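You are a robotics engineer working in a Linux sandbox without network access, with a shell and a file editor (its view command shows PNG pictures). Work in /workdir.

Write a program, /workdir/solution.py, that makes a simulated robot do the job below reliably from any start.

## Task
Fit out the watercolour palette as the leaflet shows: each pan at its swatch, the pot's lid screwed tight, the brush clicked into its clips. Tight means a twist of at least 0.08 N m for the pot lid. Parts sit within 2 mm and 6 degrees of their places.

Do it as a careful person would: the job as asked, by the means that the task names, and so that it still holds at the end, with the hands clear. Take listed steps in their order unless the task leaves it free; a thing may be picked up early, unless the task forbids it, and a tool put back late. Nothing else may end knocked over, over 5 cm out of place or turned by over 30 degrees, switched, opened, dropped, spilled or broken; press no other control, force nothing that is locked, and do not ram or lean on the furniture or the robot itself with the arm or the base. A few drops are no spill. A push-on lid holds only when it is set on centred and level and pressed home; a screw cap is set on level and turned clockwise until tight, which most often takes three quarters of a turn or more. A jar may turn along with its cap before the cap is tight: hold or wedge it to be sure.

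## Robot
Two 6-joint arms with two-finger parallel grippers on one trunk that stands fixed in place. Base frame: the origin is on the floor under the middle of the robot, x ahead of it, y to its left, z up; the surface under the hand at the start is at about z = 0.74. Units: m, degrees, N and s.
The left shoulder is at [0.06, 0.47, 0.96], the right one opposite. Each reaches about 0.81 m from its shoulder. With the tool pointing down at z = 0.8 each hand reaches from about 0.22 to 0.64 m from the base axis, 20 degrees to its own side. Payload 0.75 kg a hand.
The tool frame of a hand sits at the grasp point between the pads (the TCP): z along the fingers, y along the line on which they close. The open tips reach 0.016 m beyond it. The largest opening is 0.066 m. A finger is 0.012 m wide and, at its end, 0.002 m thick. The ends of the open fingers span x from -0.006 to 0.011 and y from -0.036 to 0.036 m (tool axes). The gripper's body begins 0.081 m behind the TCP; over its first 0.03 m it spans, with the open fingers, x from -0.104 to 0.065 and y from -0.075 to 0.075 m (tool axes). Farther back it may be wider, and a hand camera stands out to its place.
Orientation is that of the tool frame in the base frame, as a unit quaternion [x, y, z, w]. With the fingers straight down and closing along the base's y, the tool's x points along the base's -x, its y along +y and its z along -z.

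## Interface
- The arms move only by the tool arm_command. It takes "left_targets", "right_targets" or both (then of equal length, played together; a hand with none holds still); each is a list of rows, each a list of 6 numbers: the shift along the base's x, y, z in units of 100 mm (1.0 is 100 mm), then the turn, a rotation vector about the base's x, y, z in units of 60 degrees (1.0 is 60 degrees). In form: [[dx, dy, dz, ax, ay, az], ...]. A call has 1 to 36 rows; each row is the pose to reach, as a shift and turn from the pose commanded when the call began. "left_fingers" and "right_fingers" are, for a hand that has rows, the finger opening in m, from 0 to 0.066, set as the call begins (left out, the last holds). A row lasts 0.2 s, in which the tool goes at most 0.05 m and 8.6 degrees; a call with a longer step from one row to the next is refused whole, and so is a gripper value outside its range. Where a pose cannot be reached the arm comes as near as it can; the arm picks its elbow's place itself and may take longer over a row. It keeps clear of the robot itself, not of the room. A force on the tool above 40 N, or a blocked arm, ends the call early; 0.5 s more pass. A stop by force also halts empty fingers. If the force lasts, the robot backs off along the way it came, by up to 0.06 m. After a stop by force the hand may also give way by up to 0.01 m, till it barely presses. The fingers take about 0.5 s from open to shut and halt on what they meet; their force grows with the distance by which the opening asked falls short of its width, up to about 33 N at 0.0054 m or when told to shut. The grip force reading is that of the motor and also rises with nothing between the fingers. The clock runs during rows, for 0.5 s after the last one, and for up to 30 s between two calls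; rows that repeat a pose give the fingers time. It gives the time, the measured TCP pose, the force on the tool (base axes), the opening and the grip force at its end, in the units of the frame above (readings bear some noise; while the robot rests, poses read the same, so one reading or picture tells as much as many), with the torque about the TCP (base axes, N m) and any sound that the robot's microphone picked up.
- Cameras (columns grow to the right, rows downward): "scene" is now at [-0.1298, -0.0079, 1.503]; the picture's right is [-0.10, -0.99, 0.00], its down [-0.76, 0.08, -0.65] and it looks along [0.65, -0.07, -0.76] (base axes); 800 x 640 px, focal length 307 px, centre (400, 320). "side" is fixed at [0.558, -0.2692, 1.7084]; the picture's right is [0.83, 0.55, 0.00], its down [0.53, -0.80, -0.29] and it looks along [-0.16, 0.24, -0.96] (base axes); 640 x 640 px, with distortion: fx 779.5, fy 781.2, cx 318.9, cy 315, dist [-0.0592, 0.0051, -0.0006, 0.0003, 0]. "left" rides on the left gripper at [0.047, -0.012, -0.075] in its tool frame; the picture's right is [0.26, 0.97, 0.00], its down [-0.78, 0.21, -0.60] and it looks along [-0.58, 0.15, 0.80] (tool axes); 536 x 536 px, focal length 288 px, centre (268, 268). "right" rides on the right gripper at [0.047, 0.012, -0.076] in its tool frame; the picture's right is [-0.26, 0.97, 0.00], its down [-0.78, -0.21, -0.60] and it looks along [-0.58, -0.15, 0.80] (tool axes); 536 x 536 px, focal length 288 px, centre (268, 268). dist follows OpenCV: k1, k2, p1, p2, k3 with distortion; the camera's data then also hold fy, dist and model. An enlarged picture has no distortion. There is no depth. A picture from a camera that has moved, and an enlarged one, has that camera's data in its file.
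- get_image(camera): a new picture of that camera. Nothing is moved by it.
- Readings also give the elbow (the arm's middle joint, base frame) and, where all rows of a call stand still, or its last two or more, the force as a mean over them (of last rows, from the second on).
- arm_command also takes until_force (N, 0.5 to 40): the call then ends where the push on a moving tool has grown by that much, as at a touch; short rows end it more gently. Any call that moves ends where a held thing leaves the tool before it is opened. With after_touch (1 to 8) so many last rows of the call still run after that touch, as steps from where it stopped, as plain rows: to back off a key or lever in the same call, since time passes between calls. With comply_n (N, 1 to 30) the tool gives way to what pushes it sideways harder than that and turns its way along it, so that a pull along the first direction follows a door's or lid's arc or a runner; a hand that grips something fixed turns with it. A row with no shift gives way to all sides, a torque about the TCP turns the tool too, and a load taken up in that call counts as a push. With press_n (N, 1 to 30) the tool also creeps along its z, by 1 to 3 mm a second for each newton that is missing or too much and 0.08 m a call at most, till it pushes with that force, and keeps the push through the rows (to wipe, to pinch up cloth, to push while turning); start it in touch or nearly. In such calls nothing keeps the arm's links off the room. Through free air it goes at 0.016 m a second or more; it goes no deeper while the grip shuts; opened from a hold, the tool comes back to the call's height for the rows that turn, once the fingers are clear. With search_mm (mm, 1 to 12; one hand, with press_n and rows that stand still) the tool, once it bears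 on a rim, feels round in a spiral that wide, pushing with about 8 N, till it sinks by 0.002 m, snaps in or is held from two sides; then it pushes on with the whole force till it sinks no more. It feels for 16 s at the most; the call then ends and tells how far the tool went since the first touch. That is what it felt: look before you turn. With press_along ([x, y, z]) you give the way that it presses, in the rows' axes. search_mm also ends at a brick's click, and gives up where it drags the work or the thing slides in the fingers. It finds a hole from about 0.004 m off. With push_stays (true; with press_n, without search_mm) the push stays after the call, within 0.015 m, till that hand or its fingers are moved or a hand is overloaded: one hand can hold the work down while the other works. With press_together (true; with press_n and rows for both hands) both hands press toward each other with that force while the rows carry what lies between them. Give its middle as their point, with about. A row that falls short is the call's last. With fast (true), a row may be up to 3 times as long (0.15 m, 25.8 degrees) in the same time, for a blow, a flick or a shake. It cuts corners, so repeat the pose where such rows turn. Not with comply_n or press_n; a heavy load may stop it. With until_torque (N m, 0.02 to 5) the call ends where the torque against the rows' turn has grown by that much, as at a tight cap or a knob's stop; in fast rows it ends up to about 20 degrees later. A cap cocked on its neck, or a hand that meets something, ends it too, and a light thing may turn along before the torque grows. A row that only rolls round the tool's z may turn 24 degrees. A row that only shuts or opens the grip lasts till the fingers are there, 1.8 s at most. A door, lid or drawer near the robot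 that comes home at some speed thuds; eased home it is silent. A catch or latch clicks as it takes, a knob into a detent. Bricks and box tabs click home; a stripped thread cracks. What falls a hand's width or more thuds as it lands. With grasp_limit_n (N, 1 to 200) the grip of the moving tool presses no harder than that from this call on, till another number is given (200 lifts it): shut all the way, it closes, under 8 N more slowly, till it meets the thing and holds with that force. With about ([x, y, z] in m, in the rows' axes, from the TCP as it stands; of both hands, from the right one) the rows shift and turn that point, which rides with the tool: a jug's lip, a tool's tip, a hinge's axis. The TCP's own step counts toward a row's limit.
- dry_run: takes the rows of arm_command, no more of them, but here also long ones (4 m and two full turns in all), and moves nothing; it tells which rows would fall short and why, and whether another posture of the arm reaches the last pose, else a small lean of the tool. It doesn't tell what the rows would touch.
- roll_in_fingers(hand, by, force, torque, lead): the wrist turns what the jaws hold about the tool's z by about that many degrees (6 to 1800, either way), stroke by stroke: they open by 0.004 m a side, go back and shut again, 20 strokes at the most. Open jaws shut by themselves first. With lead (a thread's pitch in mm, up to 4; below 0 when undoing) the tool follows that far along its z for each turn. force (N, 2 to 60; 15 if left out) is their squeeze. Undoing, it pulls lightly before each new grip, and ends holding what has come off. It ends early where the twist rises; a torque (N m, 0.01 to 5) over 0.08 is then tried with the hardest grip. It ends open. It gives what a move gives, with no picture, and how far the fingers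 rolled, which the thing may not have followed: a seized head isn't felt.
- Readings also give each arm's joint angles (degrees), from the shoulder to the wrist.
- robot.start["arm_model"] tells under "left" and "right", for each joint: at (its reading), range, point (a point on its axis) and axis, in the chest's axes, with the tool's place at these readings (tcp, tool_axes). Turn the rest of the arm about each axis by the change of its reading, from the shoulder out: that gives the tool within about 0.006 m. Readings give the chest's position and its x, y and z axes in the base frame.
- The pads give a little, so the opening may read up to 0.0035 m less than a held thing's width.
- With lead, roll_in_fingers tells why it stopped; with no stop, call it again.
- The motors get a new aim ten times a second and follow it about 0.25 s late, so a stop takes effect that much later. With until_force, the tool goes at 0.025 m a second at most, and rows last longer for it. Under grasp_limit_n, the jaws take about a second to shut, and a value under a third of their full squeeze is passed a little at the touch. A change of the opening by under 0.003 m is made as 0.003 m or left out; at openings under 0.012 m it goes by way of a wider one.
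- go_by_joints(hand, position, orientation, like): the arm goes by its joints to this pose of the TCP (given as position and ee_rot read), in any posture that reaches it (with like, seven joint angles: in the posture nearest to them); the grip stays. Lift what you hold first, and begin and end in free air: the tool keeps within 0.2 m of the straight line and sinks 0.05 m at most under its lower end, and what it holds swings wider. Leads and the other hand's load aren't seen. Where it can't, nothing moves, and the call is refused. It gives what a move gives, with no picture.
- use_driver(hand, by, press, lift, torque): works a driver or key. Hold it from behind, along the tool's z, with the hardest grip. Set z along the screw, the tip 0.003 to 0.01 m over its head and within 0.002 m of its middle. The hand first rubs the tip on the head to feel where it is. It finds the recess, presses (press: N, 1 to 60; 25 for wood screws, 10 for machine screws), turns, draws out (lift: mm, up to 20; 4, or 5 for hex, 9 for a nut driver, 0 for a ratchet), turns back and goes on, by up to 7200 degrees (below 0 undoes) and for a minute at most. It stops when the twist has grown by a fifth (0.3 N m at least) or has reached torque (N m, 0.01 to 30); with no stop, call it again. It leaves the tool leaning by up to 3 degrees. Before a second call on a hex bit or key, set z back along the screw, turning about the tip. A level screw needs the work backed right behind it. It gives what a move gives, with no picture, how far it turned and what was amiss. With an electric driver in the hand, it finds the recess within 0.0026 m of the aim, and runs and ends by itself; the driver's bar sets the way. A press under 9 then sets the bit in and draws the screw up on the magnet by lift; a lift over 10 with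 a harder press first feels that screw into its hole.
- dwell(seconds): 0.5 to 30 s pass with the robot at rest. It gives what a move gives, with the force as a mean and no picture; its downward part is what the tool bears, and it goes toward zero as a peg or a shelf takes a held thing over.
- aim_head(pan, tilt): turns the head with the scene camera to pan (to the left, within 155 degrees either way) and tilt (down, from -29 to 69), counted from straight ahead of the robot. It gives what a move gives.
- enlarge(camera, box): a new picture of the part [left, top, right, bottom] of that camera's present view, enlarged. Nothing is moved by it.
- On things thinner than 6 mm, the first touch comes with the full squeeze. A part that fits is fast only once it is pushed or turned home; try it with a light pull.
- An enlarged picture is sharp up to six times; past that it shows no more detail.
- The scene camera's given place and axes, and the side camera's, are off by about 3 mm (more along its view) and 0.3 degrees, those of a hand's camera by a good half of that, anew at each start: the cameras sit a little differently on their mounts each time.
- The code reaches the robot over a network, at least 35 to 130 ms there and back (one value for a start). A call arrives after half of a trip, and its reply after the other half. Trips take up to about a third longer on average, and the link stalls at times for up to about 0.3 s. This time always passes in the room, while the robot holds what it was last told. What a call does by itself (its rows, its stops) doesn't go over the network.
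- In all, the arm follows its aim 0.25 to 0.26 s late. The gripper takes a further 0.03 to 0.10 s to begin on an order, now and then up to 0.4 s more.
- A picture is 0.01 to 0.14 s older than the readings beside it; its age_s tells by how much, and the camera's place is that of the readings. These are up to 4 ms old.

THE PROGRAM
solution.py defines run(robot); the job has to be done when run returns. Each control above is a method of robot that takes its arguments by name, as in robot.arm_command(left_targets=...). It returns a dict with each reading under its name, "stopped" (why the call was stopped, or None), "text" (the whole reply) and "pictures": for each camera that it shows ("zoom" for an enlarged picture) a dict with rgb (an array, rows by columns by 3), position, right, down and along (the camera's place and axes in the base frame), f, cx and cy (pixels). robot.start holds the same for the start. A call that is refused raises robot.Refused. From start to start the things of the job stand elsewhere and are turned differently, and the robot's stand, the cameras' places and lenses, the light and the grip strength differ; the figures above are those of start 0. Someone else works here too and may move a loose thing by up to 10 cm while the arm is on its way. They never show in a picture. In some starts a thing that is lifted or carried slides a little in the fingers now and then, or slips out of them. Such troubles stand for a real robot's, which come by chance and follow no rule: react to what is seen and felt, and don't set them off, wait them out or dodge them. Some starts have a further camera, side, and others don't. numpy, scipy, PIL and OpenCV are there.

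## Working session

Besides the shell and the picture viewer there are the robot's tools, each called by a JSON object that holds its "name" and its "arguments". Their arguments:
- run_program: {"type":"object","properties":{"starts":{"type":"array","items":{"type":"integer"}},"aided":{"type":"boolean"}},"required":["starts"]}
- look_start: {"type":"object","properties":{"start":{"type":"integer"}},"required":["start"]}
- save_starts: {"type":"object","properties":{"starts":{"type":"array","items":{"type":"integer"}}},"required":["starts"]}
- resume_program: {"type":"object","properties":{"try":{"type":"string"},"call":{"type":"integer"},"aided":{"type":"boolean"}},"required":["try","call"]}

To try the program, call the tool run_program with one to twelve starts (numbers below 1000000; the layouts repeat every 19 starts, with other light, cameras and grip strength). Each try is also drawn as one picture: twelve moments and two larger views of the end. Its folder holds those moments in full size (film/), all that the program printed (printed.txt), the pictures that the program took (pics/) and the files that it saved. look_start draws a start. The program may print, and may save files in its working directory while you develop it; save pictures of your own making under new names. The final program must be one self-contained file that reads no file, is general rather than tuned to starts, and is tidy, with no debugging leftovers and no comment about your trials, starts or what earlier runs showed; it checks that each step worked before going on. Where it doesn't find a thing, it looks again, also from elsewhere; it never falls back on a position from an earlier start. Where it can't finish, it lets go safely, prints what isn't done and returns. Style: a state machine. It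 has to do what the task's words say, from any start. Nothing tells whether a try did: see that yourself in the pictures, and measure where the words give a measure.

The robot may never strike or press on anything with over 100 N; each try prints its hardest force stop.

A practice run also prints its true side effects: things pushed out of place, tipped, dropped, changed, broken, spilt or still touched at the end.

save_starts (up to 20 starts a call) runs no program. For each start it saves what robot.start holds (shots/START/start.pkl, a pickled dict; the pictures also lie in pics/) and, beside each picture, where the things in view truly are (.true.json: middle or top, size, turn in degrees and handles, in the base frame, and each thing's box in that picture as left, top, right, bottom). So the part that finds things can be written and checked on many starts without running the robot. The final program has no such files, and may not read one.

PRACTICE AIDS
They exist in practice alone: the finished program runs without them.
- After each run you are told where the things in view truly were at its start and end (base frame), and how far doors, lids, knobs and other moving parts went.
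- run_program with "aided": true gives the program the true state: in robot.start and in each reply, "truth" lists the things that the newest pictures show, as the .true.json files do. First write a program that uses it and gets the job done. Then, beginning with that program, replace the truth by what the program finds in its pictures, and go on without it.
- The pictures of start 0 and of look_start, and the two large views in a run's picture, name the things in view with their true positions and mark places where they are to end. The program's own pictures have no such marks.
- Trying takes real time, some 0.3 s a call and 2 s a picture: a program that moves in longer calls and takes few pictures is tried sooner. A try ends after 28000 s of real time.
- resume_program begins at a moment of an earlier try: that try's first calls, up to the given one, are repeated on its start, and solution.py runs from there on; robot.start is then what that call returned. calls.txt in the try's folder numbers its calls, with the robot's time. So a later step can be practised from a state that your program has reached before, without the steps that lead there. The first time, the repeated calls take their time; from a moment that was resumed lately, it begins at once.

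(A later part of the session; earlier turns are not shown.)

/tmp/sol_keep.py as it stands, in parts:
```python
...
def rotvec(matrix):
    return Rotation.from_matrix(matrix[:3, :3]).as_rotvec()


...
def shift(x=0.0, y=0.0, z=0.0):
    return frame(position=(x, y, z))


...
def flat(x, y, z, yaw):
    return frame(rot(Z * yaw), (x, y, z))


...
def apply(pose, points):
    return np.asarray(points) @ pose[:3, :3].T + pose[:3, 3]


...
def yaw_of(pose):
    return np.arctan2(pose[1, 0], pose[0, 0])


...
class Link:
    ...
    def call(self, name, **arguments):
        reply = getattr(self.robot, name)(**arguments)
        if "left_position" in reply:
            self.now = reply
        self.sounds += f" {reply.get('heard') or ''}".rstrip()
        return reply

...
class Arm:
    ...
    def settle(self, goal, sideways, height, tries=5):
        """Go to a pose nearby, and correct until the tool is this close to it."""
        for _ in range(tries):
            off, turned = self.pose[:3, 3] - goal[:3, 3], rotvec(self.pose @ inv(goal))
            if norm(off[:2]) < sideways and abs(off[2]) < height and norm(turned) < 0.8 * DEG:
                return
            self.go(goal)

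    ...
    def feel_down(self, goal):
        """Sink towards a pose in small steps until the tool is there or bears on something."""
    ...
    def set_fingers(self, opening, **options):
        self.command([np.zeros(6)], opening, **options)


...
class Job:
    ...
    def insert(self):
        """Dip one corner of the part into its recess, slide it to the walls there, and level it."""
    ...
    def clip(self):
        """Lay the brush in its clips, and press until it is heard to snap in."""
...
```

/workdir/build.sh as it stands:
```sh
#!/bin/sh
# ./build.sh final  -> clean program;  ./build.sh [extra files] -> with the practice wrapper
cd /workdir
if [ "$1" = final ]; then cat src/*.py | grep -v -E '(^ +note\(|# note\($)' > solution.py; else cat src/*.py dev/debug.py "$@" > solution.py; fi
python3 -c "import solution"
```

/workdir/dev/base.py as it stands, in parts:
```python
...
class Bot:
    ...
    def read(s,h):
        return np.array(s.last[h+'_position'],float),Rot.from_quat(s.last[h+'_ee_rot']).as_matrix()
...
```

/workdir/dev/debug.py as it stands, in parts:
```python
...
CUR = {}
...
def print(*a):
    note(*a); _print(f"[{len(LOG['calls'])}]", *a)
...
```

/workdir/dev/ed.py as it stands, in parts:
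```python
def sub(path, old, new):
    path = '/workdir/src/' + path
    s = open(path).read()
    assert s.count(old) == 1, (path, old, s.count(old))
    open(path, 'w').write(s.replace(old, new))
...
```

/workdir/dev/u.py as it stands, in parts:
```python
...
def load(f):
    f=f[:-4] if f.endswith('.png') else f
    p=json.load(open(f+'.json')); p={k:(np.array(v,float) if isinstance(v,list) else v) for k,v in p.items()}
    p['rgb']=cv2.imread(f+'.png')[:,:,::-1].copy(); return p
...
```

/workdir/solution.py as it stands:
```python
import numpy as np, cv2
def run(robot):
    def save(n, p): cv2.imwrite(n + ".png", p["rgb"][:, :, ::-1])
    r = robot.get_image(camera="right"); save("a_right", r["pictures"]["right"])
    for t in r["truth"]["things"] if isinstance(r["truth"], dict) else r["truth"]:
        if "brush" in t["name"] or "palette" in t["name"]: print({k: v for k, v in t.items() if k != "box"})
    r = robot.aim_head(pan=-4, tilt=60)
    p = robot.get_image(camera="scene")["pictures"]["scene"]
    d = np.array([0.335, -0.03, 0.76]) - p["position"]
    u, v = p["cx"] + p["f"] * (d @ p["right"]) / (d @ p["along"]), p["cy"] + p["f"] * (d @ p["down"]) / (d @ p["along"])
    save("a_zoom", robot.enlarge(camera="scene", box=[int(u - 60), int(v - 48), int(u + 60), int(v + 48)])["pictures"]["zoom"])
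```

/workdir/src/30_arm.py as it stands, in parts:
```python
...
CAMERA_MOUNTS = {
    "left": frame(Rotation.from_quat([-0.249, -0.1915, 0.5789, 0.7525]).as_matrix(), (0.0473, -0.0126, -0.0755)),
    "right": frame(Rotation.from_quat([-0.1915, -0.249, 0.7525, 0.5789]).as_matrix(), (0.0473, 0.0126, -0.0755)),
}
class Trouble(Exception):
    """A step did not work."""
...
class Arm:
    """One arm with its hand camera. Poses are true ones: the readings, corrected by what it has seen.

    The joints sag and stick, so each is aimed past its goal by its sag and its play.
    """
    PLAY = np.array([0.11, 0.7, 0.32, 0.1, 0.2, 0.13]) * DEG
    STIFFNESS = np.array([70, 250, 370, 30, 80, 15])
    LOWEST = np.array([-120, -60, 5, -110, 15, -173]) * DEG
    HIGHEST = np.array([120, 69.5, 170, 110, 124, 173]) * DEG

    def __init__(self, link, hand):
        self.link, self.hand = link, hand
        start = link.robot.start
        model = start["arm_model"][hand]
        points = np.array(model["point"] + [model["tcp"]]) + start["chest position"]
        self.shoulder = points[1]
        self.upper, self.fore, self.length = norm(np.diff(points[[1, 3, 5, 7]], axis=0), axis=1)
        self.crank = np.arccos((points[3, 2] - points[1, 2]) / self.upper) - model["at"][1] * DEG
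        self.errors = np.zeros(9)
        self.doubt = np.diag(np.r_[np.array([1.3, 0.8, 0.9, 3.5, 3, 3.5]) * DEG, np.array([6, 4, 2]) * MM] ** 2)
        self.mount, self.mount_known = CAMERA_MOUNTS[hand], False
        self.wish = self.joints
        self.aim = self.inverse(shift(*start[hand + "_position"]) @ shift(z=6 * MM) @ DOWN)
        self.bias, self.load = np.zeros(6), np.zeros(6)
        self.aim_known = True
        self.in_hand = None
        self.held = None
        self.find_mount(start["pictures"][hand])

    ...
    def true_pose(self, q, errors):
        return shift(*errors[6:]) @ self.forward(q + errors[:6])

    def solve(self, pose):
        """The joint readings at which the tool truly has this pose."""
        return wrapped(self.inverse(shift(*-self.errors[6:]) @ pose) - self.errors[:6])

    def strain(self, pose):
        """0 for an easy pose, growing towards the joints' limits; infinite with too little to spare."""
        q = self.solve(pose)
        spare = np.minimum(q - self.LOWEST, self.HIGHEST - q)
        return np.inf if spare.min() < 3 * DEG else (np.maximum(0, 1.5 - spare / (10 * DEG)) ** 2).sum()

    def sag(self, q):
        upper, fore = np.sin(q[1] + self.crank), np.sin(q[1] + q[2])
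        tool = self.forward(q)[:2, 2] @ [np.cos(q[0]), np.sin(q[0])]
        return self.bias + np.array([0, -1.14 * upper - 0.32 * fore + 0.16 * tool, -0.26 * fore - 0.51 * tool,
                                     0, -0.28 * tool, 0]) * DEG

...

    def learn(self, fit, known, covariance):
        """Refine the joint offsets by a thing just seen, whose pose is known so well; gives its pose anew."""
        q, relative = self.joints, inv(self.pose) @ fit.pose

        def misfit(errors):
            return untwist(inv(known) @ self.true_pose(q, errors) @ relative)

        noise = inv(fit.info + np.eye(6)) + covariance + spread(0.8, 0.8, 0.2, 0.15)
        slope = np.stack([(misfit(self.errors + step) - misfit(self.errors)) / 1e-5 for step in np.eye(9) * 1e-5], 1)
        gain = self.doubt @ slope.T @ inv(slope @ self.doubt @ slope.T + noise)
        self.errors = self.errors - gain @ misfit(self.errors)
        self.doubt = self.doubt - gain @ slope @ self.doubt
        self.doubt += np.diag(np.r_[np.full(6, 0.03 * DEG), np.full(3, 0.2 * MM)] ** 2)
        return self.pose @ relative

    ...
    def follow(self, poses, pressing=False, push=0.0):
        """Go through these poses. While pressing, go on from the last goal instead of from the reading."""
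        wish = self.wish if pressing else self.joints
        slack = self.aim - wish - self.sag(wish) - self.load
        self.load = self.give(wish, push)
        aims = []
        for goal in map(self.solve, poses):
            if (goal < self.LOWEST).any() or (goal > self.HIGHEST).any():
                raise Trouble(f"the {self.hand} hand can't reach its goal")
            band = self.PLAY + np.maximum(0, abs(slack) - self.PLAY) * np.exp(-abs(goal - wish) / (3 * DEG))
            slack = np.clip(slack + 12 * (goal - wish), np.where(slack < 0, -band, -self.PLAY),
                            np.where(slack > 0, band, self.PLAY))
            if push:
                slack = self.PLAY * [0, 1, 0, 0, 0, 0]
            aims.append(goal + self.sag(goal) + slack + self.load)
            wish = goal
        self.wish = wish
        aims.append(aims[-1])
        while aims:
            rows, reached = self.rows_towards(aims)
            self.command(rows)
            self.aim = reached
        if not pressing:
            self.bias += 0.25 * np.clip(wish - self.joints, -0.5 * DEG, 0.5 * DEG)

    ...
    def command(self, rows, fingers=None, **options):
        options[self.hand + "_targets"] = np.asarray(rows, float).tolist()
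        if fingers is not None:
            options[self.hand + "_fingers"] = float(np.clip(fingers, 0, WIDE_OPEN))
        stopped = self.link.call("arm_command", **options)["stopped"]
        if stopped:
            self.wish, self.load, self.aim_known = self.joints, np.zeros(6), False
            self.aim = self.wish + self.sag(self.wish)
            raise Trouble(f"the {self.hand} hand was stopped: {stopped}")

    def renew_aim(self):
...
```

```bash
cd /workdir && cat > dev/res.py <<'E'
"""res.py RUN CALL probe.py : solution.py that goes on from that call with the logged arm state"""
import sys, pickle, glob, base64, numpy as np
run, n, probe = sys.argv[1], int(sys.argv[2]), sys.argv[3]
d = glob.glob(f'/workdir/runs/{run}*')[0]
L = pickle.load(open(d + '/log.pkl', 'rb'))
st = pickle.load(open(f"/workdir/shots/{int(d.split('start')[1]) % 19}/start.pkl", 'rb'))
calls = L['calls']
# the state logged with the next call holds the aim reached by this one
nxt = calls[n]['arms']; cur = calls[n - 1]['arms']
arms = {}
for h in ('left', 'right'):
    a = dict(cur[h]); a['aim'] = nxt[h]['aim']
    fs = [f for f in L['fits'] if f['n'] <= n and f['n'] > 0 and calls[f['n'] - 1]['args'].get('camera') == h]
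    a['mount'] = np.linalg.inv(calls[fs[-1]['n'] - 1]['arms'][h]['pose']) @ fs[-1]['cam']
    arms[h] = a
pal = [f for f in L['fits'] if f['n'] <= n and f['shape'] == 'Palette'][-1]['pose']
S = dict(arms=arms, pal=pal, model=st['arm_model'], chest=st['chest position'], pics={h: {k: (v[:8, :8] if k == 'rgb' else v) for k, v in st['pictures'][h].items()} for h in ('left', 'right')})
src = ''.join(open(f).read() for f in sorted(glob.glob('/workdir/src/*.py'))) + open('/workdir/dev/debug.py').read()
src += f'''
S = pickle.loads(__import__("base64").b64decode({base64.b64encode(pickle.dumps(S))!r}))
def restore(robot):
    robot.start = dict(robot.start, arm_model=S["model"], pictures=S["pics"])
    robot.start.setdefault("chest position", S["chest"])
    fm = Arm.find_mount; Arm.find_mount = lambda *a: None
    job = Job(robot); Arm.find_mount = fm
    for arm in job.arms:
        a = S["arms"][arm.hand]
        arm.errors, arm.aim, arm.bias, arm.load, arm.wish, arm.in_hand, arm.mount = a["errors"], a["aim"], a["bias"], a["load"], a["qw"], a["in_hand"], a["mount"]
        arm.mount_known = True; arm.doubt = arm.doubt * 0.01
        arm.held = next((p for p in job.bench.parts if p.name == a["held"]), None)
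    job.bench.palette = flat(*S["pal"][:2, 3], PALETTE_TOP, yaw_of(S["pal"]))
    job.uncalibrated = []
    CUR["job"] = job
    return job
def truth(job, *names):
    t = job.link.now.get("truth") or []
    return [(x["name"], x["centre"], x["yaw"], x["tilt"], x["foot_top_z"]) for x in (t["things"] if isinstance(t, dict) else t) if any(n in x["name"] for n in names)]
''' + open(probe).read() + '''
def _run(robot): probe(restore(robot))
'''
open('/workdir/solution.py', 'w').write(src)
E
cat > dev/p1.py <<'E'
def probe(job):
    arm = job.arms[1]; bench = job.bench
    job.part = bench.brush
    def st(what):
        r = job.link.call("get_image", camera="right")
        print(what, f"tipz {apply(arm.pose, [0.004, 0, 0.016])[2]*1000:.1f} F {arm.force} gap {arm.gap}", truth(job, "travel"), job.link.sounds)
    st("start")
    arm.go(arm.pose); st("unloaded")
    p0 = arm.pose
    arm.held = None
    arm.set_fingers(0.016); st("open")
    arm.go(shift(z=0.016) @ p0)
    arm.set_fingers(0.0); st("shut")
    arm.settle(shift(z=0.014) @ p0, MM, 2 * MM)
    arm.feel_down(shift(z=0.0) @ p0); st("touch")
    for push in (9, 12, 15, 18, 21, 25):
        if "snap" in job.link.sounds: break
        arm.go(arm.pose, pressing=True, push=push); st(f"push {push}")
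    arm.go(arm.pose); arm.go(shift(z=0.03) @ arm.pose); st("end")
E
python3 dev/res.py 025_start20 368 dev/p1.py && python3 -c "import solution"
```

```text
(no output)
```

{"name": "resume_program", "arguments": {"try": "025_start20", "call": 368, "aided": true}}

```text
start 20: the program ran to its end; ended at 597 s after 25 calls; force stops 0; side effects: none; picture: runs/027_start20/film.png
truly, at the start (base frame, m): watercolour palette middle [0.433, -0.043, 0.748], turned -95.0 degrees; paint pan middle [0.412, 0.193, 0.747], turned -73.0 degrees; paint pan middle [0.218, 0.003, 0.747], turned -108.0 degrees; paint pan middle [0.563, 0.162, 0.747], turned -163.0 degrees; paint pan middle [0.32, 0.21, 0.747], turned -88.0 degrees; paint pan middle [0.484, 0.201, 0.747], turned -176.0 degrees; paint pan middle [0.502, 0.138, 0.747], turned 81.0 degrees; paint pan middle [0.222, 0.286, 0.747], turned -81.0 degrees; paint pan middle [0.414, 0.126, 0.747], turned 151.0 degrees; mixing dish middle [0.521, -0.304, 0.748], turned 51.0 degrees; water pot middle [0.375, -0.219, 0.759], turned -59.0 degrees; pot lid middle [0.405, -0.308, 0.746], turned 126.0 degrees; travel brush middle [0.299, -0.293, 0.752], turned -80.0 degrees; brush rest middle [0.298, -0.289, 0.746], turned -80.0 degrees; mould rib middle [0.282, 0.355, 0.747], turned -90.0 degrees; mould rib middle [0.282, 0.4, 0.747], turned -90.0 degrees
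truly, at the end (base frame, m): watercolour palette middle [0.428, -0.036, 0.748], turned -95.0 degrees; paint pan middle [0.435, 0.062, 0.755], turned -95.0 degrees; paint pan middle [0.432, 0.034, 0.755], turned -95.0 degrees; paint pan middle [0.429, 0.006, 0.755], turned 85.0 degrees; paint pan middle [0.427, -0.022, 0.755], turned 85.0 degrees; paint pan middle [0.425, -0.05, 0.755], turned 85.0 degrees; paint pan middle [0.423, -0.078, 0.755], turned 85.0 degrees; paint pan middle [0.421, -0.105, 0.755], turned 85.0 degrees; paint pan middle [0.418, -0.133, 0.755], turned 84.0 degrees; mixing dish middle [0.378, 0.019, 0.756], turned -95.0 degrees; water pot middle [0.364, -0.105, 0.767], turned 110.0 degrees; pot lid middle [0.364, -0.105, 0.784], turned 62.0 degrees; travel brush middle [0.332, -0.032, 0.757], turned -95.0 degrees; mould rib middle [0.282, 0.445, 0.747], turned -90.0 degrees; mould rib middle [0.282, 0.4, 0.747], turned -90.0 degrees; mould rib middle [0.282, 0.49, 0.747], turned -90.0 degrees
[1] start tipz 749.5 F 27.5 gap 0.0073 [('travel brush', [0.333, -0.031, 0.756], -95.0, 23, [0.75, 0.762])] 
[3] unloaded tipz 749.4 F 4.8 gap 0.0073 [('travel brush', [0.333, -0.031, 0.756], -95.0, 23, [0.75, 0.762])] 
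[5] open tipz 749.7 F 2.0 gap 0.0163 [('travel brush', [0.333, -0.031, 0.756], -95.0, 23, [0.75, 0.762])] 
[8] shut tipz 767.1 F -4.4 gap 0.0 [('travel brush', [0.333, -0.031, 0.756], -95.0, 23, [0.75, 0.762])] 
[16] touch tipz 761.8 F 13.4 gap 0.0 [('travel brush', [0.333, -0.031, 0.756], -95.0, 22, [0.75, 0.762])] 
[18] push 9 tipz 761.8 F 13.5 gap 0.0 [('travel brush', [0.333, -0.031, 0.756], -95.0, 23, [0.75, 0.762])] 
[20] push 12 tipz 761.8 F 18.0 gap 0.0 [('travel brush', [0.333, -0.031, 0.756], -95.0, 23, [0.75, 0.762])] 
[22] push 15 tipz 761.8 F 21.8 gap 0.0 [('travel brush', [0.333, -0.031, 0.756], -95.0, 23, [0.75, 0.762])]  snap
[25] end tipz 787.4 F -4.9 gap 0.0 [('travel brush', [0.332, -0.032, 0.757], -95.0, 23, [0.751, 0.762])]  snap
```

```bash
cd /workdir && head -20 runs/025_start30/notes.txt | cut -c1-170; python3 - <<'E'
import pickle,numpy as np
np.set_printoptions(precision=1,suppress=True,linewidth=200)
L=pickle.load(open('/workdir/runs/025_start30/log.pkl','rb'))
for c in L['calls'][24:40]:
    a=c['arms']['left']
    print(c['n'],c['name'],c['state'],c['fn'][-4:-1],'q',np.degrees(a['q']),'qw',np.degrees(a['qw']),a['pose'][:3,3]*1000, c['res'].get('left_joint angles'))
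st=pickle.load(open('/workdir/shots/11/start.pkl','rb'))
print(st['arm_model']['left']['range'], st['arm_model']['left']['at'])
print(np.degrees(L['calls'][30]['arms']['left']['errors'][:6]))
E
```

```text
[6] survey missing ['pan 5']
[16] plan pan 1 right lean 0 x0 cost 0.0 [381.27 -13.81 753.  ] 
[21] paint 0 [ 0.   19.66 54.93 82.73 55.53 83.66 36.48 80.84]
[23] paint 0 [ 0.   10.58 36.34 59.96 41.8  59.12 19.71 54.89]
[27] in hand pan 1 0.66 0.67 [-0.04  0.14  0.27  0.13  0.16  0.32]
[27] swatch 0 0 0 0 0 0 0 0 0.97 0.40 [-0.81  1.52  0.27  0.01  0.04  0.14]
[29] in hand pan 1 0.65 0.66 [-0.04 -0.13  0.35  0.07 -1.02 -0.18]
[29] swatch 0 0 0 0 0 0 0 0 0.96 0.43 [-0.14  0.31 -0.35  0.17  0.14 -0.12]
[31] inserted [ 0.22 -0.72  0.07 -0.36  0.2   0.13] 8.8
[34] swatch 0 0 0 0 0 0 0 0 0.98 0.56 [-0.55 -1.03  0.64  0.01 -0.06  0.22]
[34] check pan 1 1.00 [0.25 0.37 0.26] 0.3
[34] plan pan 2 right lean 0 x0 cost 0.0 [267.22 -59.94 752.89] 
[34] pick: the left hand can't reach its goal
[36] survey: the left hand can't reach its goal
[36] survey: the left hand can't reach its goal
[36] survey: the left hand can't reach its goal
[36] survey: the left hand can't reach its goal
[36] survey: the left hand can't reach its goal
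[36] survey: the left hand can't reach its goal
[36] survey: the left hand can't reach its goal
25 arm_command pick ['g', 'pick', 'set_fingers'] q [ -41.3  -27.4  138.6   21.8   78.5 -175.1] qw [-13.2 -21.9 131.8   2.2  69.3 -16.1] [225.8 415.9 960.7] [41.3, -27.4, 0.0, 138.6, -21.8, 78.4, 175.1]
26 arm_command insert ['travel', 'go', 'follow'] q [ -41.3  -27.4  138.5   21.8   78.5 -175.1] qw [-13.2 -21.9 131.8   2.2  69.3 -16.1] [225.9 415.8 960.8] [41.3, -27.4, 0.0, 138.6, -21.8, 78.4, 175.1]
27 get_image insert ['aim_at_seat', 'see_in_hand', 'shoot'] q [ -41.3  -27.4  138.5   21.8   78.5 -175.1] qw [-13.2 -21.9 131.8   2.2  69.3 -16.1] [225.9 415.8 960.8] None
28 arm_command insert ['insert', 'go', 'follow'] q [ -41.2  -27.4  138.5   21.8   78.5 -175.1] qw [-13.2 -21.9 131.8   2.2  69.3 -16.1] [225.9 415.8 960.9] [41.3, -27.4, 0.0, 138.6, -21.8, 78.4, 175.1]
29 get_image insert ['aim_at_seat', 'see_in_hand', 'shoot'] q [ -41.2  -27.4  138.5   21.8   78.5 -175.1] qw [-13.2 -21.9 131.8   2.2  69.3 -16.1] [225.9 415.8 960.9] None
30 arm_command insert ['settle', 'go', 'follow'] q [ -41.2  -27.4  138.5   21.8   78.5 -175.1] qw [-13.2 -21.9 131.8   2.2  69.3 -16.1] [226.  415.8 960.9] [41.3, -27.4, 0.0, 138.5, -21.8, 78.4, 175.1]
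31 arm_command insert ['insert', 'go', 'follow'] q [ -41.2  -27.3  138.5   21.8   78.5 -175.1] qw [-13.2 -21.9 131.8   2.2  69.3 -16.1] [226.1 415.7 961. ] [41.3, -27.4, 0.0, 138.5, -21.8, 78.4, 175.1]
32 arm_command insert ['insert', 'let_go', 'set_fingers'] q [ -41.2  -27.3  138.4   21.8   78.6 -175.1] qw [-13.2 -21.9 131.8   2.2  69.3 -16.1] [226.1 415.7 961.1] [41.3, -27.4, 0.0, 138.5, -21.8, 78.4, 175.1]
33 arm_command insert ['let_go', 'go', 'follow'] q [ -41.2  -27.3  138.4   21.8   78.6 -175.1] qw [-13.2 -21.9 131.8   2.2  69.3 -16.1] [226.1 415.7 961.1] [41.3, -27.4, 0.0, 138.5, -21.8, 78.4, 175.1]
34 get_image check ['g', 'check', 'shoot'] q [ -41.2  -27.3  138.4   21.8   78.6 -175.1] qw [-13.2 -21.9 131.8   2.2  69.3 -16.1] [226.1 415.7 961.1] None
35 arm_command recover ['g', 'recover', 'set_fingers'] q [ -41.2  -27.3  138.4   21.8   78.6 -175.1] qw [-13.2 -21.9 131.8   2.2  69.3 -16.1] [226.1 415.7 961.1] [41.3, -27.4, 0.0, 138.5, -21.8, 78.4, 175.1]
36 arm_command recover ['recover', 'go', 'follow'] q [ -41.2  -27.3  138.4   21.8   78.6 -175.1] qw [-13.2 -21.9 131.8   2.2  69.3 -16.1] [226.1 415.6 961.1] [41.3, -27.4, 0.0, 138.5, -21.8, 78.4, 175.1]
[[-175.0, 175.0], [-104.0, 70.0], [0.0, 0.0], [2.0, 178.0], [-175.0, 175.0], [-105.0, 126.0], [-175.0, 175.0]] [64.53, 38.17, 0.0, 53.91, 0.1, 89.0, 64.17]
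[ 0.8  0.1 -0.3 -2.2  1.1  3.7]
```

```bash
cd /workdir && grep -vE "swatch|in hand|paint|turn [0-9]|inserted" runs/025_start27/notes.txt | cut -c1-150; python3 - <<'E'
import pickle,numpy as np
np.set_printoptions(precision=1,suppress=True,linewidth=200)
L=pickle.load(open('/workdir/runs/025_start27/log.pkl','rb'))
for c in L['calls'][395:424]:
    a=c['arms']['right']
    print(c['n'],c['name'][:8],c['state'],c['fn'][-3:-1],'q',np.degrees(a['q']),'qw',np.degrees(a['qw']),a['pose'][:3,3]*1000)
E
```

```text
[6] survey missing ['pan 7']
[8] calibrate: the palette is not where it was
[13] survey missing ['pan 7']
[22] plan pan 1 left lean 0 x0 cost 4.0 [478.95 155.6  753.2 ] relay
[46] plan pan 1 right lean 0 x0 cost 0.0 [329.99   0.09 753.5 ] 
[65] check pan 1 1.00 [-0.19 -0.29  0.18] 0.2
[65] plan pan 2 right lean 10 x0 cost 0.1 [255.58 -69.99 753.32] 
[83] check pan 2 0.99 [-0.16 -0.41  0.16] 0.7
[83] plan pan 3 right lean 33 x0 cost 1.9 [494.55  21.39 753.29] 
[105] check pan 3 1.00 [-0.03 -0.2   0.43] 1.0
[105] plan pan 4 right lean 10 x0 cost 0.1 [265.07   9.82 753.49] 
[123] check pan 4 1.00 [ 0.4  -0.45 -0.05] 0.2
[123] plan pan 5 left lean 0 x0 cost 4.0 [284.95 130.19 752.95] relay
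[139] plan pan 5 right lean 0 x0 cost 0.0 [290.41  -0.75 753.5 ] 
[166] check pan 5 1.00 [ 0.33 -0.37 -0.14] 0.1
[166] plan pan 6 left lean 38 x0 cost 6.5 [548.44  21.77 753.48] relay
[189] plan pan 6 right lean 0 x0 cost 0.0 [290.67  -1.22 753.5 ] 
[208] check pan 6 1.00 [ 0.31 -0.33 -0.05] 0.2
[241] search: the pan 7 is nowhere to be seen
[246] survey missing ['pan 7']
[277] search: the pan 7 is nowhere to be seen
[282] survey missing ['pan 7']
[286] plan pan 7 left lean -10 x1 cost 4.2 [216.04  59.23 754.12] relay
[306] plan pan 7 right lean 0 x0 cost 0.0 [289.71  -0.69 753.5 ] 
[327] check pan 7 1.00 [ 0.19 -0.4  -0.08] 0.0
[327] plan pan 8 left lean 27 x0 cost 1.3 [440.92  79.92 753.21] 
[350] check pan 8 1.00 [-0.47 -0.29  0.27] 1.2
[350] plan mixing dish right lean 0 x0 cost 0.0 [ 456.65 -406.48  756.4 ] 
[370] check mixing dish 1.00 [ 0.19 -0.69  0.88] 0.2
[370] plan pot right lean 10 x0 cost 0.1 [ 338.64 -353.57  779.13] 
[388] check pot 0.90 [ 0.52 -0.47  0.81] 0.5
[388] plan lid right lean 0 x0 cost 1.7 [ 311.65 -443.67  753.44] 
[399] neck 0.89 1.00 [ 0.46 -0.73  0.54  0.04 -0.04 -0.  ]
[409] lid dipped 4.9 -0.4 4.4 2.5
[410] lid pulled -3.6 -0.1 6.4 0.7
[411] lid level -2.0 -0.0 5.8 0.2
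[417] lid down -1.1 0.1 4.4 9.3
[420] tighten: the right hand can't reach its goal
[428] survey missing []
[428] plan lid right lean 0 x0 cost 2.8 [500.96 -83.53 795.26] 
[489] check lid 1.00 [-0.28 -1.39  0.91] 0.7
[489] plan brush right lean 10 x0 cost 0.2 [ 246.43 -300.24  752.83] 
[518] touch [ 0.24 -0.71 -0.46  0.01 -0.11  0.01] 10.8  snap
[526] inspect 1.00 1.00 1.00 1.00 1.00 1.00 1.00 1.00 1.00 0.00 0.00 0.89 []
[526] The palette is fitted out.
396 arm_comm pick ['pick', 'set_fingers'] q [  8.1  15.5 140.6  -1.7  25.1  12.5] qw [  7.9  15.2 140.7  -1.4  25.2  11.6] [ 309.9 -441.5  760. ]
397 arm_comm put_on ['go', 'follow'] q [  37.8   34.6   87.6   -1.1   58.8 -112.1] qw [  42.7   51.    55.7   -1.4   74.3 -159. ] [ 429.2 -187.6  814.6]
398 arm_comm put_on ['go', 'follow'] q [  42.4   50.5   55.8   -1.1   74.6 -159.4] qw [  42.7   51.    55.7   -1.4   74.3 -159. ] [ 468.1 -101.5  822.4]
399 get_imag put_on ['see_in_hand', 'shoot'] q [  42.4   50.5   55.8   -1.1   74.6 -159.4] qw [  42.7   51.    55.7   -1.4   74.3 -159. ] [ 468.1 -101.5  822.4]
400 arm_comm put_on ['go', 'follow'] q [  42.4   43.7   72.8   -4.1   45.2 -157.5] qw [  42.4   43.6   73.2   -4.4   45.  -157.3] [493.3 -88.8 815.1]
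401 arm_comm put_on ['go', 'follow'] q [  42.1   43.8   72.9   -4.1   45.1 -157.7] qw [  42.4   43.7   73.2   -4.4   44.9 -157.3] [494.6 -91.4 813.7]
402 arm_comm put_on ['go', 'follow'] q [  42.2   43.8   73.1   -4.9   44.7 -157. ] qw [  42.4   43.7   73.2   -4.4   44.9 -157.3] [495.5 -92.3 813. ]
403 arm_comm put_on ['go', 'follow'] q [  42.5   43.7   73.4   -4.2   44.8 -157.7] qw [  42.4   43.7   73.2   -4.4   44.9 -157.3] [491.2 -90.4 811.7]
404 arm_comm put_on ['go', 'follow'] q [  42.4   43.7   72.8   -4.3   45.4 -157.3] qw [  42.4   43.7   73.2   -4.4   44.9 -157.3] [493.2 -89.9 815. ]
405 arm_comm put_on ['go', 'follow'] q [  42.3   43.7   72.8   -4.2   44.7 -157.3] qw [  42.4   43.7   73.2   -4.4   44.9 -157.3] [495.3 -88.7 816.1]
406 arm_comm put_on ['go', 'follow'] q [  42.3   43.6   73.1   -4.4   45.3 -157.2] qw [  42.4   43.6   73.2   -4.4   45.  -157.3] [493.  -91.2 814.5]
407 arm_comm put_on ['go', 'follow'] q [  42.4   43.6   73.7   -4.8   44.2 -157. ] qw [  42.4   43.8   73.2   -4.4   44.8 -157.3] [493.  -91.7 812.1]
408 arm_comm put_on ['go', 'follow'] q [  42.4   44.    73.3   -4.2   44.7 -157.3] qw [  42.4   44.    73.3   -4.4   44.5 -157.2] [492.2 -90.9 809.8]
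409 arm_comm put_on ['go', 'follow'] q [  42.4   44.4   73.2   -4.3   44.5 -157.2] qw [  42.4   44.2   73.3   -4.4   44.2 -157.2] [492.1 -90.8 806.4]
410 arm_comm put_on ['go', 'follow'] q [  42.4   45.5   70.8   -4.3   45.4 -157.3] qw [  42.4   45.6   70.8   -4.4   45.4 -157.3] [498.5 -85.6 808.4]
411 arm_comm put_on ['go', 'follow'] q [  42.2   59.5   41.9   -3.2   76.1 -159.2] qw [  42.3   59.9   41.6   -3.3   76.3 -159. ] [501.8 -82.8 803.6]
412 arm_comm put_on ['go', 'follow'] q [  42.2   59.3   42.6   -3.1   75.6 -158.9] qw [  42.3   59.2   43.    -3.3   75.6 -159. ] [501.6 -83.2 802.7]
413 arm_comm put_on ['go', 'follow'] q [  42.3   59.    43.2   -3.3   75.2 -159. ] qw [  42.3   59.3   43.    -3.3   75.5 -159. ] [501.1 -83.7 802.7]
414 arm_comm put_on ['go', 'follow'] q [  42.3   59.1   43.    -3.4   75.4 -159. ] qw [  42.3   59.3   43.    -3.3   75.5 -159. ] [501.1 -83.6 802.8]
415 arm_comm put_on ['go', 'follow'] q [  42.3   59.3   42.6   -3.4   75.7 -158.9] qw [  42.3   59.3   43.    -3.3   75.5 -159. ] [500.9 -83.5 802.6]
416 arm_comm put_on ['go', 'follow'] q [  42.2   59.2   42.8   -3.2   75.5 -159.2] qw [  42.3   59.3   43.    -3.3   75.4 -159. ] [501.2 -83.5 802.4]
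417 arm_comm put_on ['go', 'follow'] q [  42.3   59.1   43.1   -3.3   75.2 -159.1] qw [  42.3   59.3   43.    -3.3   75.4 -159. ] [501.1 -83.5 802.2]
418 get_imag put_on ['see_in_hand', 'shoot'] q [  42.3   59.1   43.1   -3.3   75.2 -159.1] qw [  42.3   59.1   43.1   -3.3   75.2 -159.1] [501.1 -83.5 802.2]
419 arm_comm tighten ['go', 'follow'] q [  43.4   59.7   42.3   -6.6   76.1 -117.1] qw [  43.4   59.6   42.1   -6.8   76.2 -117.1] [500.2 -83.3 801.2]
420 arm_comm tighten ['go', 'follow'] q [ 43.7  65.7  30.2  -7.2  86.  -78. ] qw [ 43.7  66.   29.7  -7.5  86.3 -77.5] [500.8 -83.2 800.8]
421 arm_comm recover ['let_go', 'set_fingers'] q [ 43.7  66.9  30.4  -7.1  86.1 -77.8] qw [ 43.7  66.   29.7  -7.5  86.3 -77.5] [497.3 -85.7 788.1]
422 arm_comm recover ['go', 'follow'] q [ 43.7  64.7  28.7  -7.1  89.9 -77.9] qw [ 43.7  65.1  27.2  -7.   91.  -78.2] [496.8 -86.2 819.8]
423 arm_comm recover ['go', 'follow'] q [ 43.7  65.4  22.6  -7.3  96.  -78.5] qw [ 43.7  64.6  22.2  -7.2  96.5 -78.6] [496.1 -87.  844.5]
424 arm_comm survey ['go', 'follow'] q [ 13.3 -21.4 130.5  -1.5  71.9  17.2] qw [ 13.5 -20.6 130.2  -1.4  71.5  17.3] [ 277.8 -424.5  961.8]
```

```bash
cd /workdir && python3 - <<'E'
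import pickle,numpy as np
np.set_printoptions(precision=1,suppress=True,linewidth=200)
L=pickle.load(open('/workdir/runs/025_start30/log.pkl','rb'))
for c in L['calls'][0:18]:
    a=c['arms']['left']
    if 'left_targets' in c['args']:
        print(c['n'],c['state'],c['fn'][-4:-2],len(c['args']['left_targets']),'q',np.degrees(a['q']),'qw',np.degrees(a['qw']),'aim0',np.degrees(a['aim']),a['pose'][:3,3]*1000, np.array(c['args']['left_targets'][-1]))
        print('    ',c['res']['text'][:200].replace('\n',' | '))
L=pickle.load(open('/workdir/runs/025_start27/log.pkl','rb'))
for f in L['fits'][:8]: print(f['n'],f['shape'],f['fn'],round(f['support'],2),round(f['seen'],2))
E
```

```text
1 survey ['travel', 'go'] 19 q [-12.1 -22.3 130.7  -0.4  71.8 -11.7] qw [-12.1 -22.1 131.7   0.   70.4 -12.1] aim0 [-56.8  39.1  41.8   0.   99.1 -56.8] [280.2 421.2 965.7] [-0.7  4.  -0.4 -0.  -0.   0. ]
     time: 4.5 | left_position: [0.2802, 0.4212, 0.9657] | left_ee_rot: [0.003, 1.0, -0.003, -0.002] | left_wrist_force: [5.7, -1.5, 2.0] | left_mean force: [5.32, -1.15, 2.0] | left_ft_torque: [0.11, 0.23, -0.03] | l
7 calibrate ['travel', 'go'] 19 q [-57.4  43.2  63.7  -2.1  43.1   4.2] qw [-57.3  43.4  63.7  -2.   43.    3.8] aim0 [-11.9 -22.9 131.7  -0.1  70.2 -11.9] [398.7 -68.2 878.2] [ 1.2 -4.9 -0.8 -0.3 -0.5 -1. ]
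     time: 26.8 | left_position: [0.3987, -0.0682, 0.8782] | left_ee_rot: [0.486, 0.835, -0.13, 0.225] | left_wrist_force: [-7.1, 10.1, 0.2] | left_mean force: [-6.45, 9.69, 0.08] | left_ft_torque: [-0.16, -0.14, 0.
9 calibrate ['travel', 'go'] 29 q [-58.5  63.1  16.2  -9.5  91.7  51.9] qw [-60.6  66.1  11.2   9.3  88.8 147.6] aim0 [-57.4  42.9  63.   -2.   42.9   3.9] [354.5 -72.1 905.3] [ 0.  -0.   0.3  0.8 -0.8 -2.3]
     time: 29.7 | left_position: [0.3553, -0.0762, 0.9032] | left_ee_rot: [0.821, 0.559, -0.087, 0.073] | left_wrist_force: [-2.8, 3.1, 0.5] | left_ft_torque: [-0.22, -0.07, 0.04] | left_finger_gap: 0.066 | left_grip_
11 calibrate ['travel', 'go'] 25 q [ -60.7   -2.4  122.1   26.4   41.8 -119.6] qw [-13.2 -21.9 131.8   2.2  69.3 -16.1] aim0 [-60.6  65.5  10.6   9.3  88.4 147.6] [295.4 175.  934.5] [-0.6  2.5  0.3 -0.5  0.4  2.5]
     time: 35.4 | left_position: [0.2966, 0.1694, 0.9361] | left_ee_rot: [-0.348, 0.907, -0.157, 0.177] | left_wrist_force: [3.8, -6.4, -0.7] | left_ft_torque: [-0.25, -0.01, -0.03] | left_finger_gap: 0.066 | left_gri
12 calibrate ['travel', 'go'] 12 q [ -39.6  -34.9  142.7   22.9   71.8 -146.2] qw [-13.2 -21.9 131.8   2.2  69.3 -16.1] aim0 [-46.4   7.8 104.    1.6  58.7   8.6] [230.3 420.2 961.6] [-0.6  2.5  0.2  0.   0.1  1. ]
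     time: 38.4 | left_position: [0.2369, 0.4191, 0.9628] | left_ee_rot: [0.749, -0.635, 0.013, -0.188] | left_wrist_force: [3.4, -3.4, 1.1] | left_mean force: [3.9, -2.89, 1.03] | left_ft_torque: [-0.11, -0.19, -0.
17 pick ['travel', 'go'] 36 q [ -41.3  -27.4  138.8   21.9   78.4 -175. ] qw [-13.2 -21.9 131.8   2.2  69.3 -16.1] aim0 [-13.2 -22.5 131.8   2.3  69.2 -16.3] [225.2 416.6 959.7] [ 0.1 -0.  -0.   0.   0.  -0. ]
     time: 48.6 | left_position: [0.2321, 0.4157, 0.9604] | left_ee_rot: [0.879, -0.434, -0.023, -0.199] | left_wrist_force: [-3.1, 1.6, -3.3] | left_ft_torque: [-0.04, -0.08, -0.04] | left_finger_gap: 0.066 | left_gr
18 pick ['travel', 'go'] 2 q [ -41.3  -27.4  138.8   21.9   78.4 -175.2] qw [-13.2 -21.9 131.8   2.2  69.3 -16.1] aim0 [-13.1 -20.8 130.8   2.4  69.1 -15.9] [225.2 416.4 959.8] [ 0.  0.  0.  0. -0. -0.]
     time: 49.5 | left_position: [0.2321, 0.4155, 0.9605] | left_ee_rot: [0.879, -0.433, -0.023, -0.199] | left_wrist_force: [-1.6, 1.1, -2.8] | left_mean force: [-2.09, 1.67, -1.95] | left_ft_torque: [-0.05, -0.05,
0 type find_mount 1.0 1.0
0 type find_mount 1.0 1.0
8 Palette calibrate 0.53 0.86
8 Palette fit_palette 0.47 0.89
15 Palette calibrate 0.54 0.86
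15 Palette fit_palette 0.99 0.88
17 Palette calibrate 0.99 0.48
17 Palette fit_palette 0.99 0.43
```

```bash
cd /workdir && python3 - <<'E'
import pickle,numpy as np,glob,re,collections
L=pickle.load(open('/workdir/runs/025_start30/log.pkl','rb'))
for n in (9,11,12):
    c=L['calls'][n-1]
    print(n,c['res']['stopped'],[l for l in c['res']['text'].split('\n') if not l.startswith(('left_','right_','chest','head'))], [k for k in c['res'] if not k.startswith(('left_','right_'))])
cnt=collections.Counter()
for r in sorted(glob.glob('runs/02*/log.pkl')):
    L=pickle.load(open(r,'rb'))
    for c in L['calls']:
        for l in c['res'].get('text','').split('\n'):
            if not l.startswith(('left_','right_','chest','head','time')): cnt[re.sub(r'[-\d.]+','#',l)[:160]]+=1
for k,v in cnt.most_common(30): print(v,k)
E
```

```text
9 None ['time: 29.7', 'left hand out of reach, approached as far as the arm can: row 11 (row 11: the arm is stretched; short by 0.008 m and 3.0 degrees)', "left joints allow a turn about the tool's z of: [120.0, -220.0]"] ['stopped', 'text', 'time', 'left hand out of reach, approached as far as the arm can', "left joints allow a turn about the tool's z of", 'chest position', 'chest axes', 'head pan, tilt']
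11 None ['time: 35.4', "left joints allow a turn about the tool's z of: [290.0, -50.0]"] ['stopped', 'text', 'time', "left joints allow a turn about the tool's z of", 'chest position', 'chest axes', 'head pan, tilt']
12 None ['time: 38.4', "left joints allow a turn about the tool's z of: [320.0, -30.0]"] ['stopped', 'text', 'time', "left joints allow a turn about the tool's z of", 'chest position', 'chest axes', 'head pan, tilt']
3107 right joints allow a turn about the tool's z of: [#, #]
976 taken
873 left joints allow a turn about the tool's z of: [#, #]
136 # times; it has an f, cx and cy of its own
4 heard: snap
2 left hand out of reach, approached as far as the arm can: row # (row #: the arm is stretched; short by # m and # degrees)
1 left hand out of reach, approached as far as the arm can: row # (row #: joint # at its end (# is at the shoulder); short by # m and # degrees)
```

```bash
cd /workdir && python3 dev/show.py 025_start27 8 8 1.3 2
```

```text
(no output)
```

View /workdir/v/a.png

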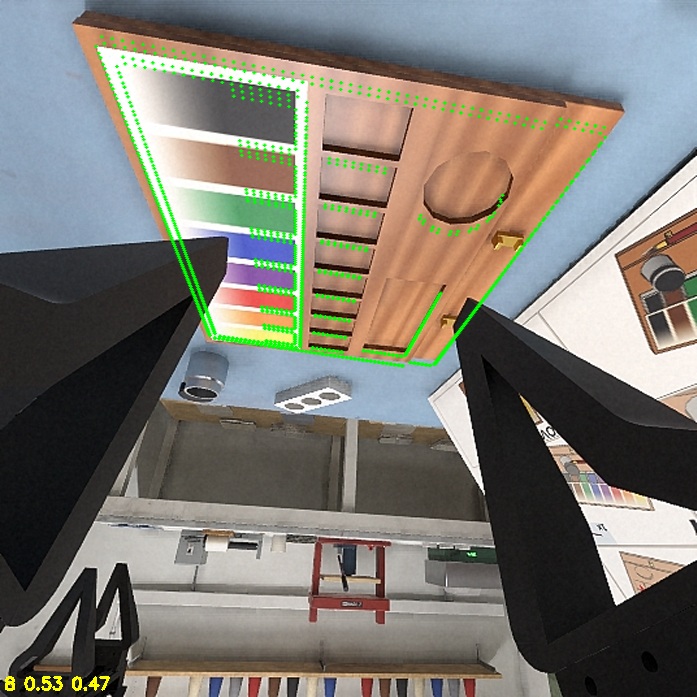

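```bash
cd /workdir && python3 - <<'E'
import pickle,numpy as np,glob,re,collections
np.set_printoptions(precision=1,suppress=True,linewidth=200)
for r in sorted(glob.glob('runs/02*/log.pkl')):
    L=pickle.load(open(r,'rb'))
    for c in L['calls']:
        if 'out of reach' in c['res'].get('text',''):
            l=[l for l in c['res']['text'].split('\n') if 'out of reach' in l][0]
            a=c['arms'][l.split()[0]]
            print(r,c['n'],c['state'],l[50:],np.degrees(a['q']),np.degrees(a['qw']))
L=pickle.load(open('runs/025_start27/log.pkl','rb'))
print(np.degrees(L['calls'][30]['arms']['left']['errors'][:6]),np.degrees(L['calls'][30]['arms']['right']['errors'][:6]))
f=L['fits'][4]; g=L['fits'][5]
import sys; sys.path.insert(0,'.')
import solution as S
d=np.linalg.inv(np.linalg.inv(f['cam'])@f['guess']) 
print(np.degrees(S.rotvec((np.linalg.inv(g['cam'])@g['pose'])@np.linalg.inv(np.linalg.inv(f['cam'])@f['guess']))))
E
```

```text
runs/022_start9/log.pkl 345 search rm can: row 16 (row 16: the arm is stretched; short by 0.005 m and 1.0 degrees) [-42.7  61.9  15.6  -0.4 102.6  12.7] [-43.8  65.1  11.2   0.  103.6  16.2]
runs/025_start30/log.pkl 9 calibrate rm can: row 11 (row 11: the arm is stretched; short by 0.008 m and 3.0 degrees) [-58.5  63.1  16.2  -9.5  91.7  51.9] [-60.6  66.1  11.2   9.3  88.8 147.6]
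runs/025_start30/log.pkl 17 pick rm can: row 7 (row 7: joint 6 at its end (1 is at the shoulder); short by 0.002 m and 3.0 degrees) [ -41.3  -27.4  138.8   21.9   78.4 -175. ] [-13.2 -21.9 131.8   2.2  69.3 -16.1]
[-2.1  1.2 -1.6  6.5  0.7 -1.7] [-0.5 -0.5  0.5  1.3 -1.1 -4.3]
[-4.17 -0.35 -5.21]
```

```bash
cd /workdir && cat dev/ed.py; sed -n 1,40p dev/t23.py; ls dev; grep -l "Planner" dev/t*.py
```

```text
def sub(path, old, new):
    path = '/workdir/src/' + path
    s = open(path).read()
    assert s.count(old) == 1, (path, old, s.count(old))
    open(path, 'w').write(s.replace(old, new))
def between(path, a, b, new):
    path = '/workdir/src/' + path
    s = open(path).read()
    i = s.index(a); j = s.index(b, i)
    open(path, 'w').write(s[:i] + new + s[j:])
from core import *
SH=dict(Palette=PALETTE,Pan=PAN,Dish=DISH,Pot=POT,Lid=LID,Brush=BRUSH)
def logged(runs,shape):
    for r in sorted(sum((glob.glob(f'/workdir/runs/{x}*') for x in runs),[])):
        L=pickle.load(open(r+'/log.pkl','rb'));P=hand_pics(r,L)
        for f in L['fits']:
            if f['shape']==shape and f['n'] in P:
                sh=Shot(load(P[f['n']]),f['cam']);sh.hidden=np.unpackbits(f['hidden'])[:sh.hidden.size].reshape(sh.hidden.shape)
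                yield os.path.basename(r),f,sh,L
def resid(sh,shape,pose):
    P,T,S=shape.edges(apply(inv(pose),sh.pose[:3,3]),False)
    px=sh.project(apply(pose,P));al=sh.project(apply(pose,P+T*1e-4))-px;n=al[:,::-1]*[1,-1]/norm(al,axis=1)[:,None]
    o,f=sh.edges_near(px,n,S,1.5);return P,np.where(f,o,np.nan),sh.shows(px)
if __name__=='__main__':
    ims=[]
    for r,f,sh,L in logged(['017','018'],'Brush'):
        cov=spread(5,1.5,.7,5) if f['fn']=='see_part' else spread(2,1,1,1)
        g=Fit(sh,BRUSH,f['guess'],cov,(8,5,3,2,1.5),f['guess']);P,o,v=resid(sh,BRUSH,g.pose)
        n=(len(P)-16)//2;G=[slice(0,n),slice(n,2*n),slice(2*n,2*n+8),slice(2*n+8,None)]
        print(r,f['n'],f['fn'],f"{f['support']:.2f}->{g.support:.2f}",untwist(inv(f['guess'])@g.pose)*[1e3,1e3,1e3,57,57,57],*[f"|{np.nanmedian(o[k][v[k]]) if v[k].any() else 9:.2f} {np.mean(abs(o[k][v[k]])<.8) if v[k].any() else 0:.2f}" for k in G])
    for r,f,sh,L in logged(['017','018'],'Palette'):
        if L['calls'][f['n']-1]['state'] not in('clip','check'): continue
        g=Fit(sh,PALETTE,f['guess'],spread(5,3,1.5,2),(8,5,3,2,1.5),f['guess']);P,o,v=resid(sh,PALETTE,g.pose);k=(abs(abs(P[:,0])-.045)<.004)&(P[:,1]<-.085)&(P[:,1]>-.105)&v
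        print(r,f['n'],f"{f['support']:.2f}->{g.support:.2f}",v.sum(),untwist(inv(f['pose'])@g.pose)*[1e3,1e3,1e3,57,57,57],o[k].round(1) if k.sum()<20 else (k.sum(),np.mean(abs(o[k])<.8)))
base.py
bundle.py
cal.py
core.py
debug.py
e1.py
e2.py
e3.py
ed.py
f1.py
f2.py
f3.py
g1.py
g2.pkl
g2.py
g3.py
g4.py
j1.py
j2.py
j3.py
kin0.py
m1.py
mont.py
n.sh
only.py
p1.py
plot.py
res.py
show.py
t1.py
t10.py
t11.py
t12.py
t13.py
t14.py
t15.py
t16.py
t17.py
t18.py
t19.py
t2.py
t20.py
t21.py
t22.py
t23.py
t24.py
t25.py
t26.py
t27.py
t28.py
t3.py
t4.pkl
t4.py
t5.py
t6.py
t7.pkl
t7.py
t8.py
t9.py
u.py
x1.py
x2.py
x3.py
x4.py
x5.py
x6.py
x7.py
x8.py
```

```bash
cd /workdir && cat dev/core.py; grep -n "plan" dev/t2[0-7].py | head; cat > dev/e10.py <<'E'
import sys; sys.path.insert(0,'/workdir/dev')
from ed import *
sub('30_arm.py', "LOWEST = np.array([-120, -60, 5, -110, 15, -173]) * DEG", "LOWEST = np.array([-120, -60, 19, -110, 15, -173]) * DEG")
sub('30_arm.py', '''    def strain(self, pose):''', '''    def nearest(self, pose):
        """Joint readings within the limits; a pose that is too far is drawn in at its own height."""
        for _ in range(100):
            q = self.solve(pose)
            if q[1] <= self.HIGHEST[1] and q[2] >= self.LOWEST[2]:
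                break
            pose = shift(*0.002 * (self.shoulder - pose[:3, 3])[:2]) @ pose
        return np.clip(q, self.LOWEST, self.HIGHEST)

    def strain(self, pose):''')
sub('30_arm.py', '''        for goal in map(self.solve, poses):
            if (goal < self.LOWEST).any() or (goal > self.HIGHEST).any():
                raise Trouble(f"the {self.hand} hand can't reach its goal")
''', '''        for goal in map(self.nearest, poses):
''')
sub('30_arm.py', '''        stopped = self.link.call("arm_command", **options)["stopped"]
        if stopped:
            self.wish, self.load, self.aim_known = self.joints, np.zeros(6), False
            self.aim = self.wish + self.sag(self.wish)
            raise Trouble(f"the {self.hand} hand was stopped: {stopped}")
''', '''        reply = self.link.call("arm_command", **options)
        if reply["stopped"] or "out of reach" in reply["text"]:
            self.wish, self.load, self.aim_known = self.joints, np.zeros(6), False
            self.aim = self.wish + self.sag(self.wish)
            raise Trouble(f"the {self.hand} hand was stopped: {reply['stopped'] or 'out of reach'}")
''')
sub('30_arm.py', '''    def learn(self, fit, known, covariance):''', '''    def likely_cameras(self, count):
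        """Poses that the camera may truly have, drawn from what is known of the joint offsets."""
        draws = self.random.multivariate_normal(self.errors, 1.5 * self.doubt, count)
        return [self.true_pose(self.joints, errors) @ self.mount for errors in (self.errors, *draws)]

    def learn(self, fit, known, covariance):''')
sub('30_arm.py', '''        self.mount, self.mount_known = CAMERA_MOUNTS[hand], False
''', '''        self.random = np.random.default_rng(0)
        self.mount, self.mount_known = CAMERA_MOUNTS[hand], False
''')
E
python3 dev/e10.py && ./build.sh final
```

```text
import glob,sys,json,pickle,time,os
for _f in sorted(glob.glob('/workdir/src/*.py')): exec(compile(open(_f).read(),_f,'exec'),globals())
sys.path.insert(0,'/workdir/dev')
from u import load,save
from mont import mont
np.set_printoptions(precision=2,suppress=True,linewidth=200)
def truth(s):
    th={}
    for f in glob.glob(f'/workdir/shots/{s%19}/pics/*.true.json'):
        for t in json.load(open(f))['things']: th[(t['name'],tuple(t['centre']))]=t
    o={}
    for k in sorted(th): o.setdefault(k[0],[]).append(th[k])
    return o
def draw(shot,items,sc=2,crop=None,mask=True):
    i=shot.rgb.copy()
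    if mask: i[shot.hidden>0]=i[shot.hidden>0]*.7+[0,0,70]
    i=cv2.resize(i.clip(0,255).astype(np.uint8),None,fx=sc,fy=sc,interpolation=cv2.INTER_CUBIC)
    for shape,T in items:
        P=shape.edges(apply(inv(T),shot.pose[:3,3]),False)[0]
        for u,v in shot.project(apply(T,P)):
            if abs(u)<2000 and abs(v)<2000: cv2.circle(i,(int(u*sc*16-8),int(v*sc*16-8)),18,(0,255,0),-1,cv2.LINE_AA,4)
    if crop:
        u,v=(shot.project(items[0][1][:3,3])*sc).astype(int);i=cv2.copyMakeBorder(i,crop,crop,crop,crop,0)[max(v,0):max(v,0)+2*crop,max(u,0):max(u,0)+2*crop]
    return np.ascontiguousarray(i[:,:,::-1])
def survey_shot(r):
    a,b=[load(f) for f in sorted(glob.glob(r+'/pics/*zoom.png'))[:2]]
    a['rgb']=np.hstack([a['rgb'],b['rgb']]);sh=Shot(a);sh.hide(prism(box(100,700,80),740,835));return sh
class FakeRobot:
    def __init__(s,n): s.start=pickle.load(open(f'/workdir/shots/{n%19}/start.pkl','rb'))
def true_bench(s):
    tr=truth(s);b=Bench();P=lambda t,z:flat(*t['centre'][:2],z,t['yaw']*DEG)
    b.palette=P(tr['watercolour palette'][0],PALETTE_TOP)
    for p,t in zip(b.parts,tr['paint pan']): p.pose=P(t,PAN.level)
    for p,n in zip(b.parts[8:],['mixing dish','water pot','pot lid','travel brush']): p.pose=P(tr[n][0],p.shape.level)
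    b.brush.pose=b.brush.pose@shift(-.004)
    c=np.full((1041,601),TABLE,np.float32);x=np.arange(601)*MM+.14
    c[100:640]+=np.maximum(0,x-.605)/np.tan(20*DEG)
    b.clutter=c;return b
def hand_pics(r,L):
    fs=[f for f in sorted(glob.glob(r+'/pics/*.png'),key=lambda f:int(os.path.basename(f).split('_')[0])) if f.endswith(('left.png','right.png')) and not os.path.basename(f).startswith('000')]
    ns=[e['n'] for e in L['calls'] if e['name']=='get_image' and e['args']['camera'] in('left','right')]
    return dict(zip(ns[::-1],fs[::-1]).__reversed__() if 0 else list(zip(ns[::-1],fs[::-1]))[::-1])
```

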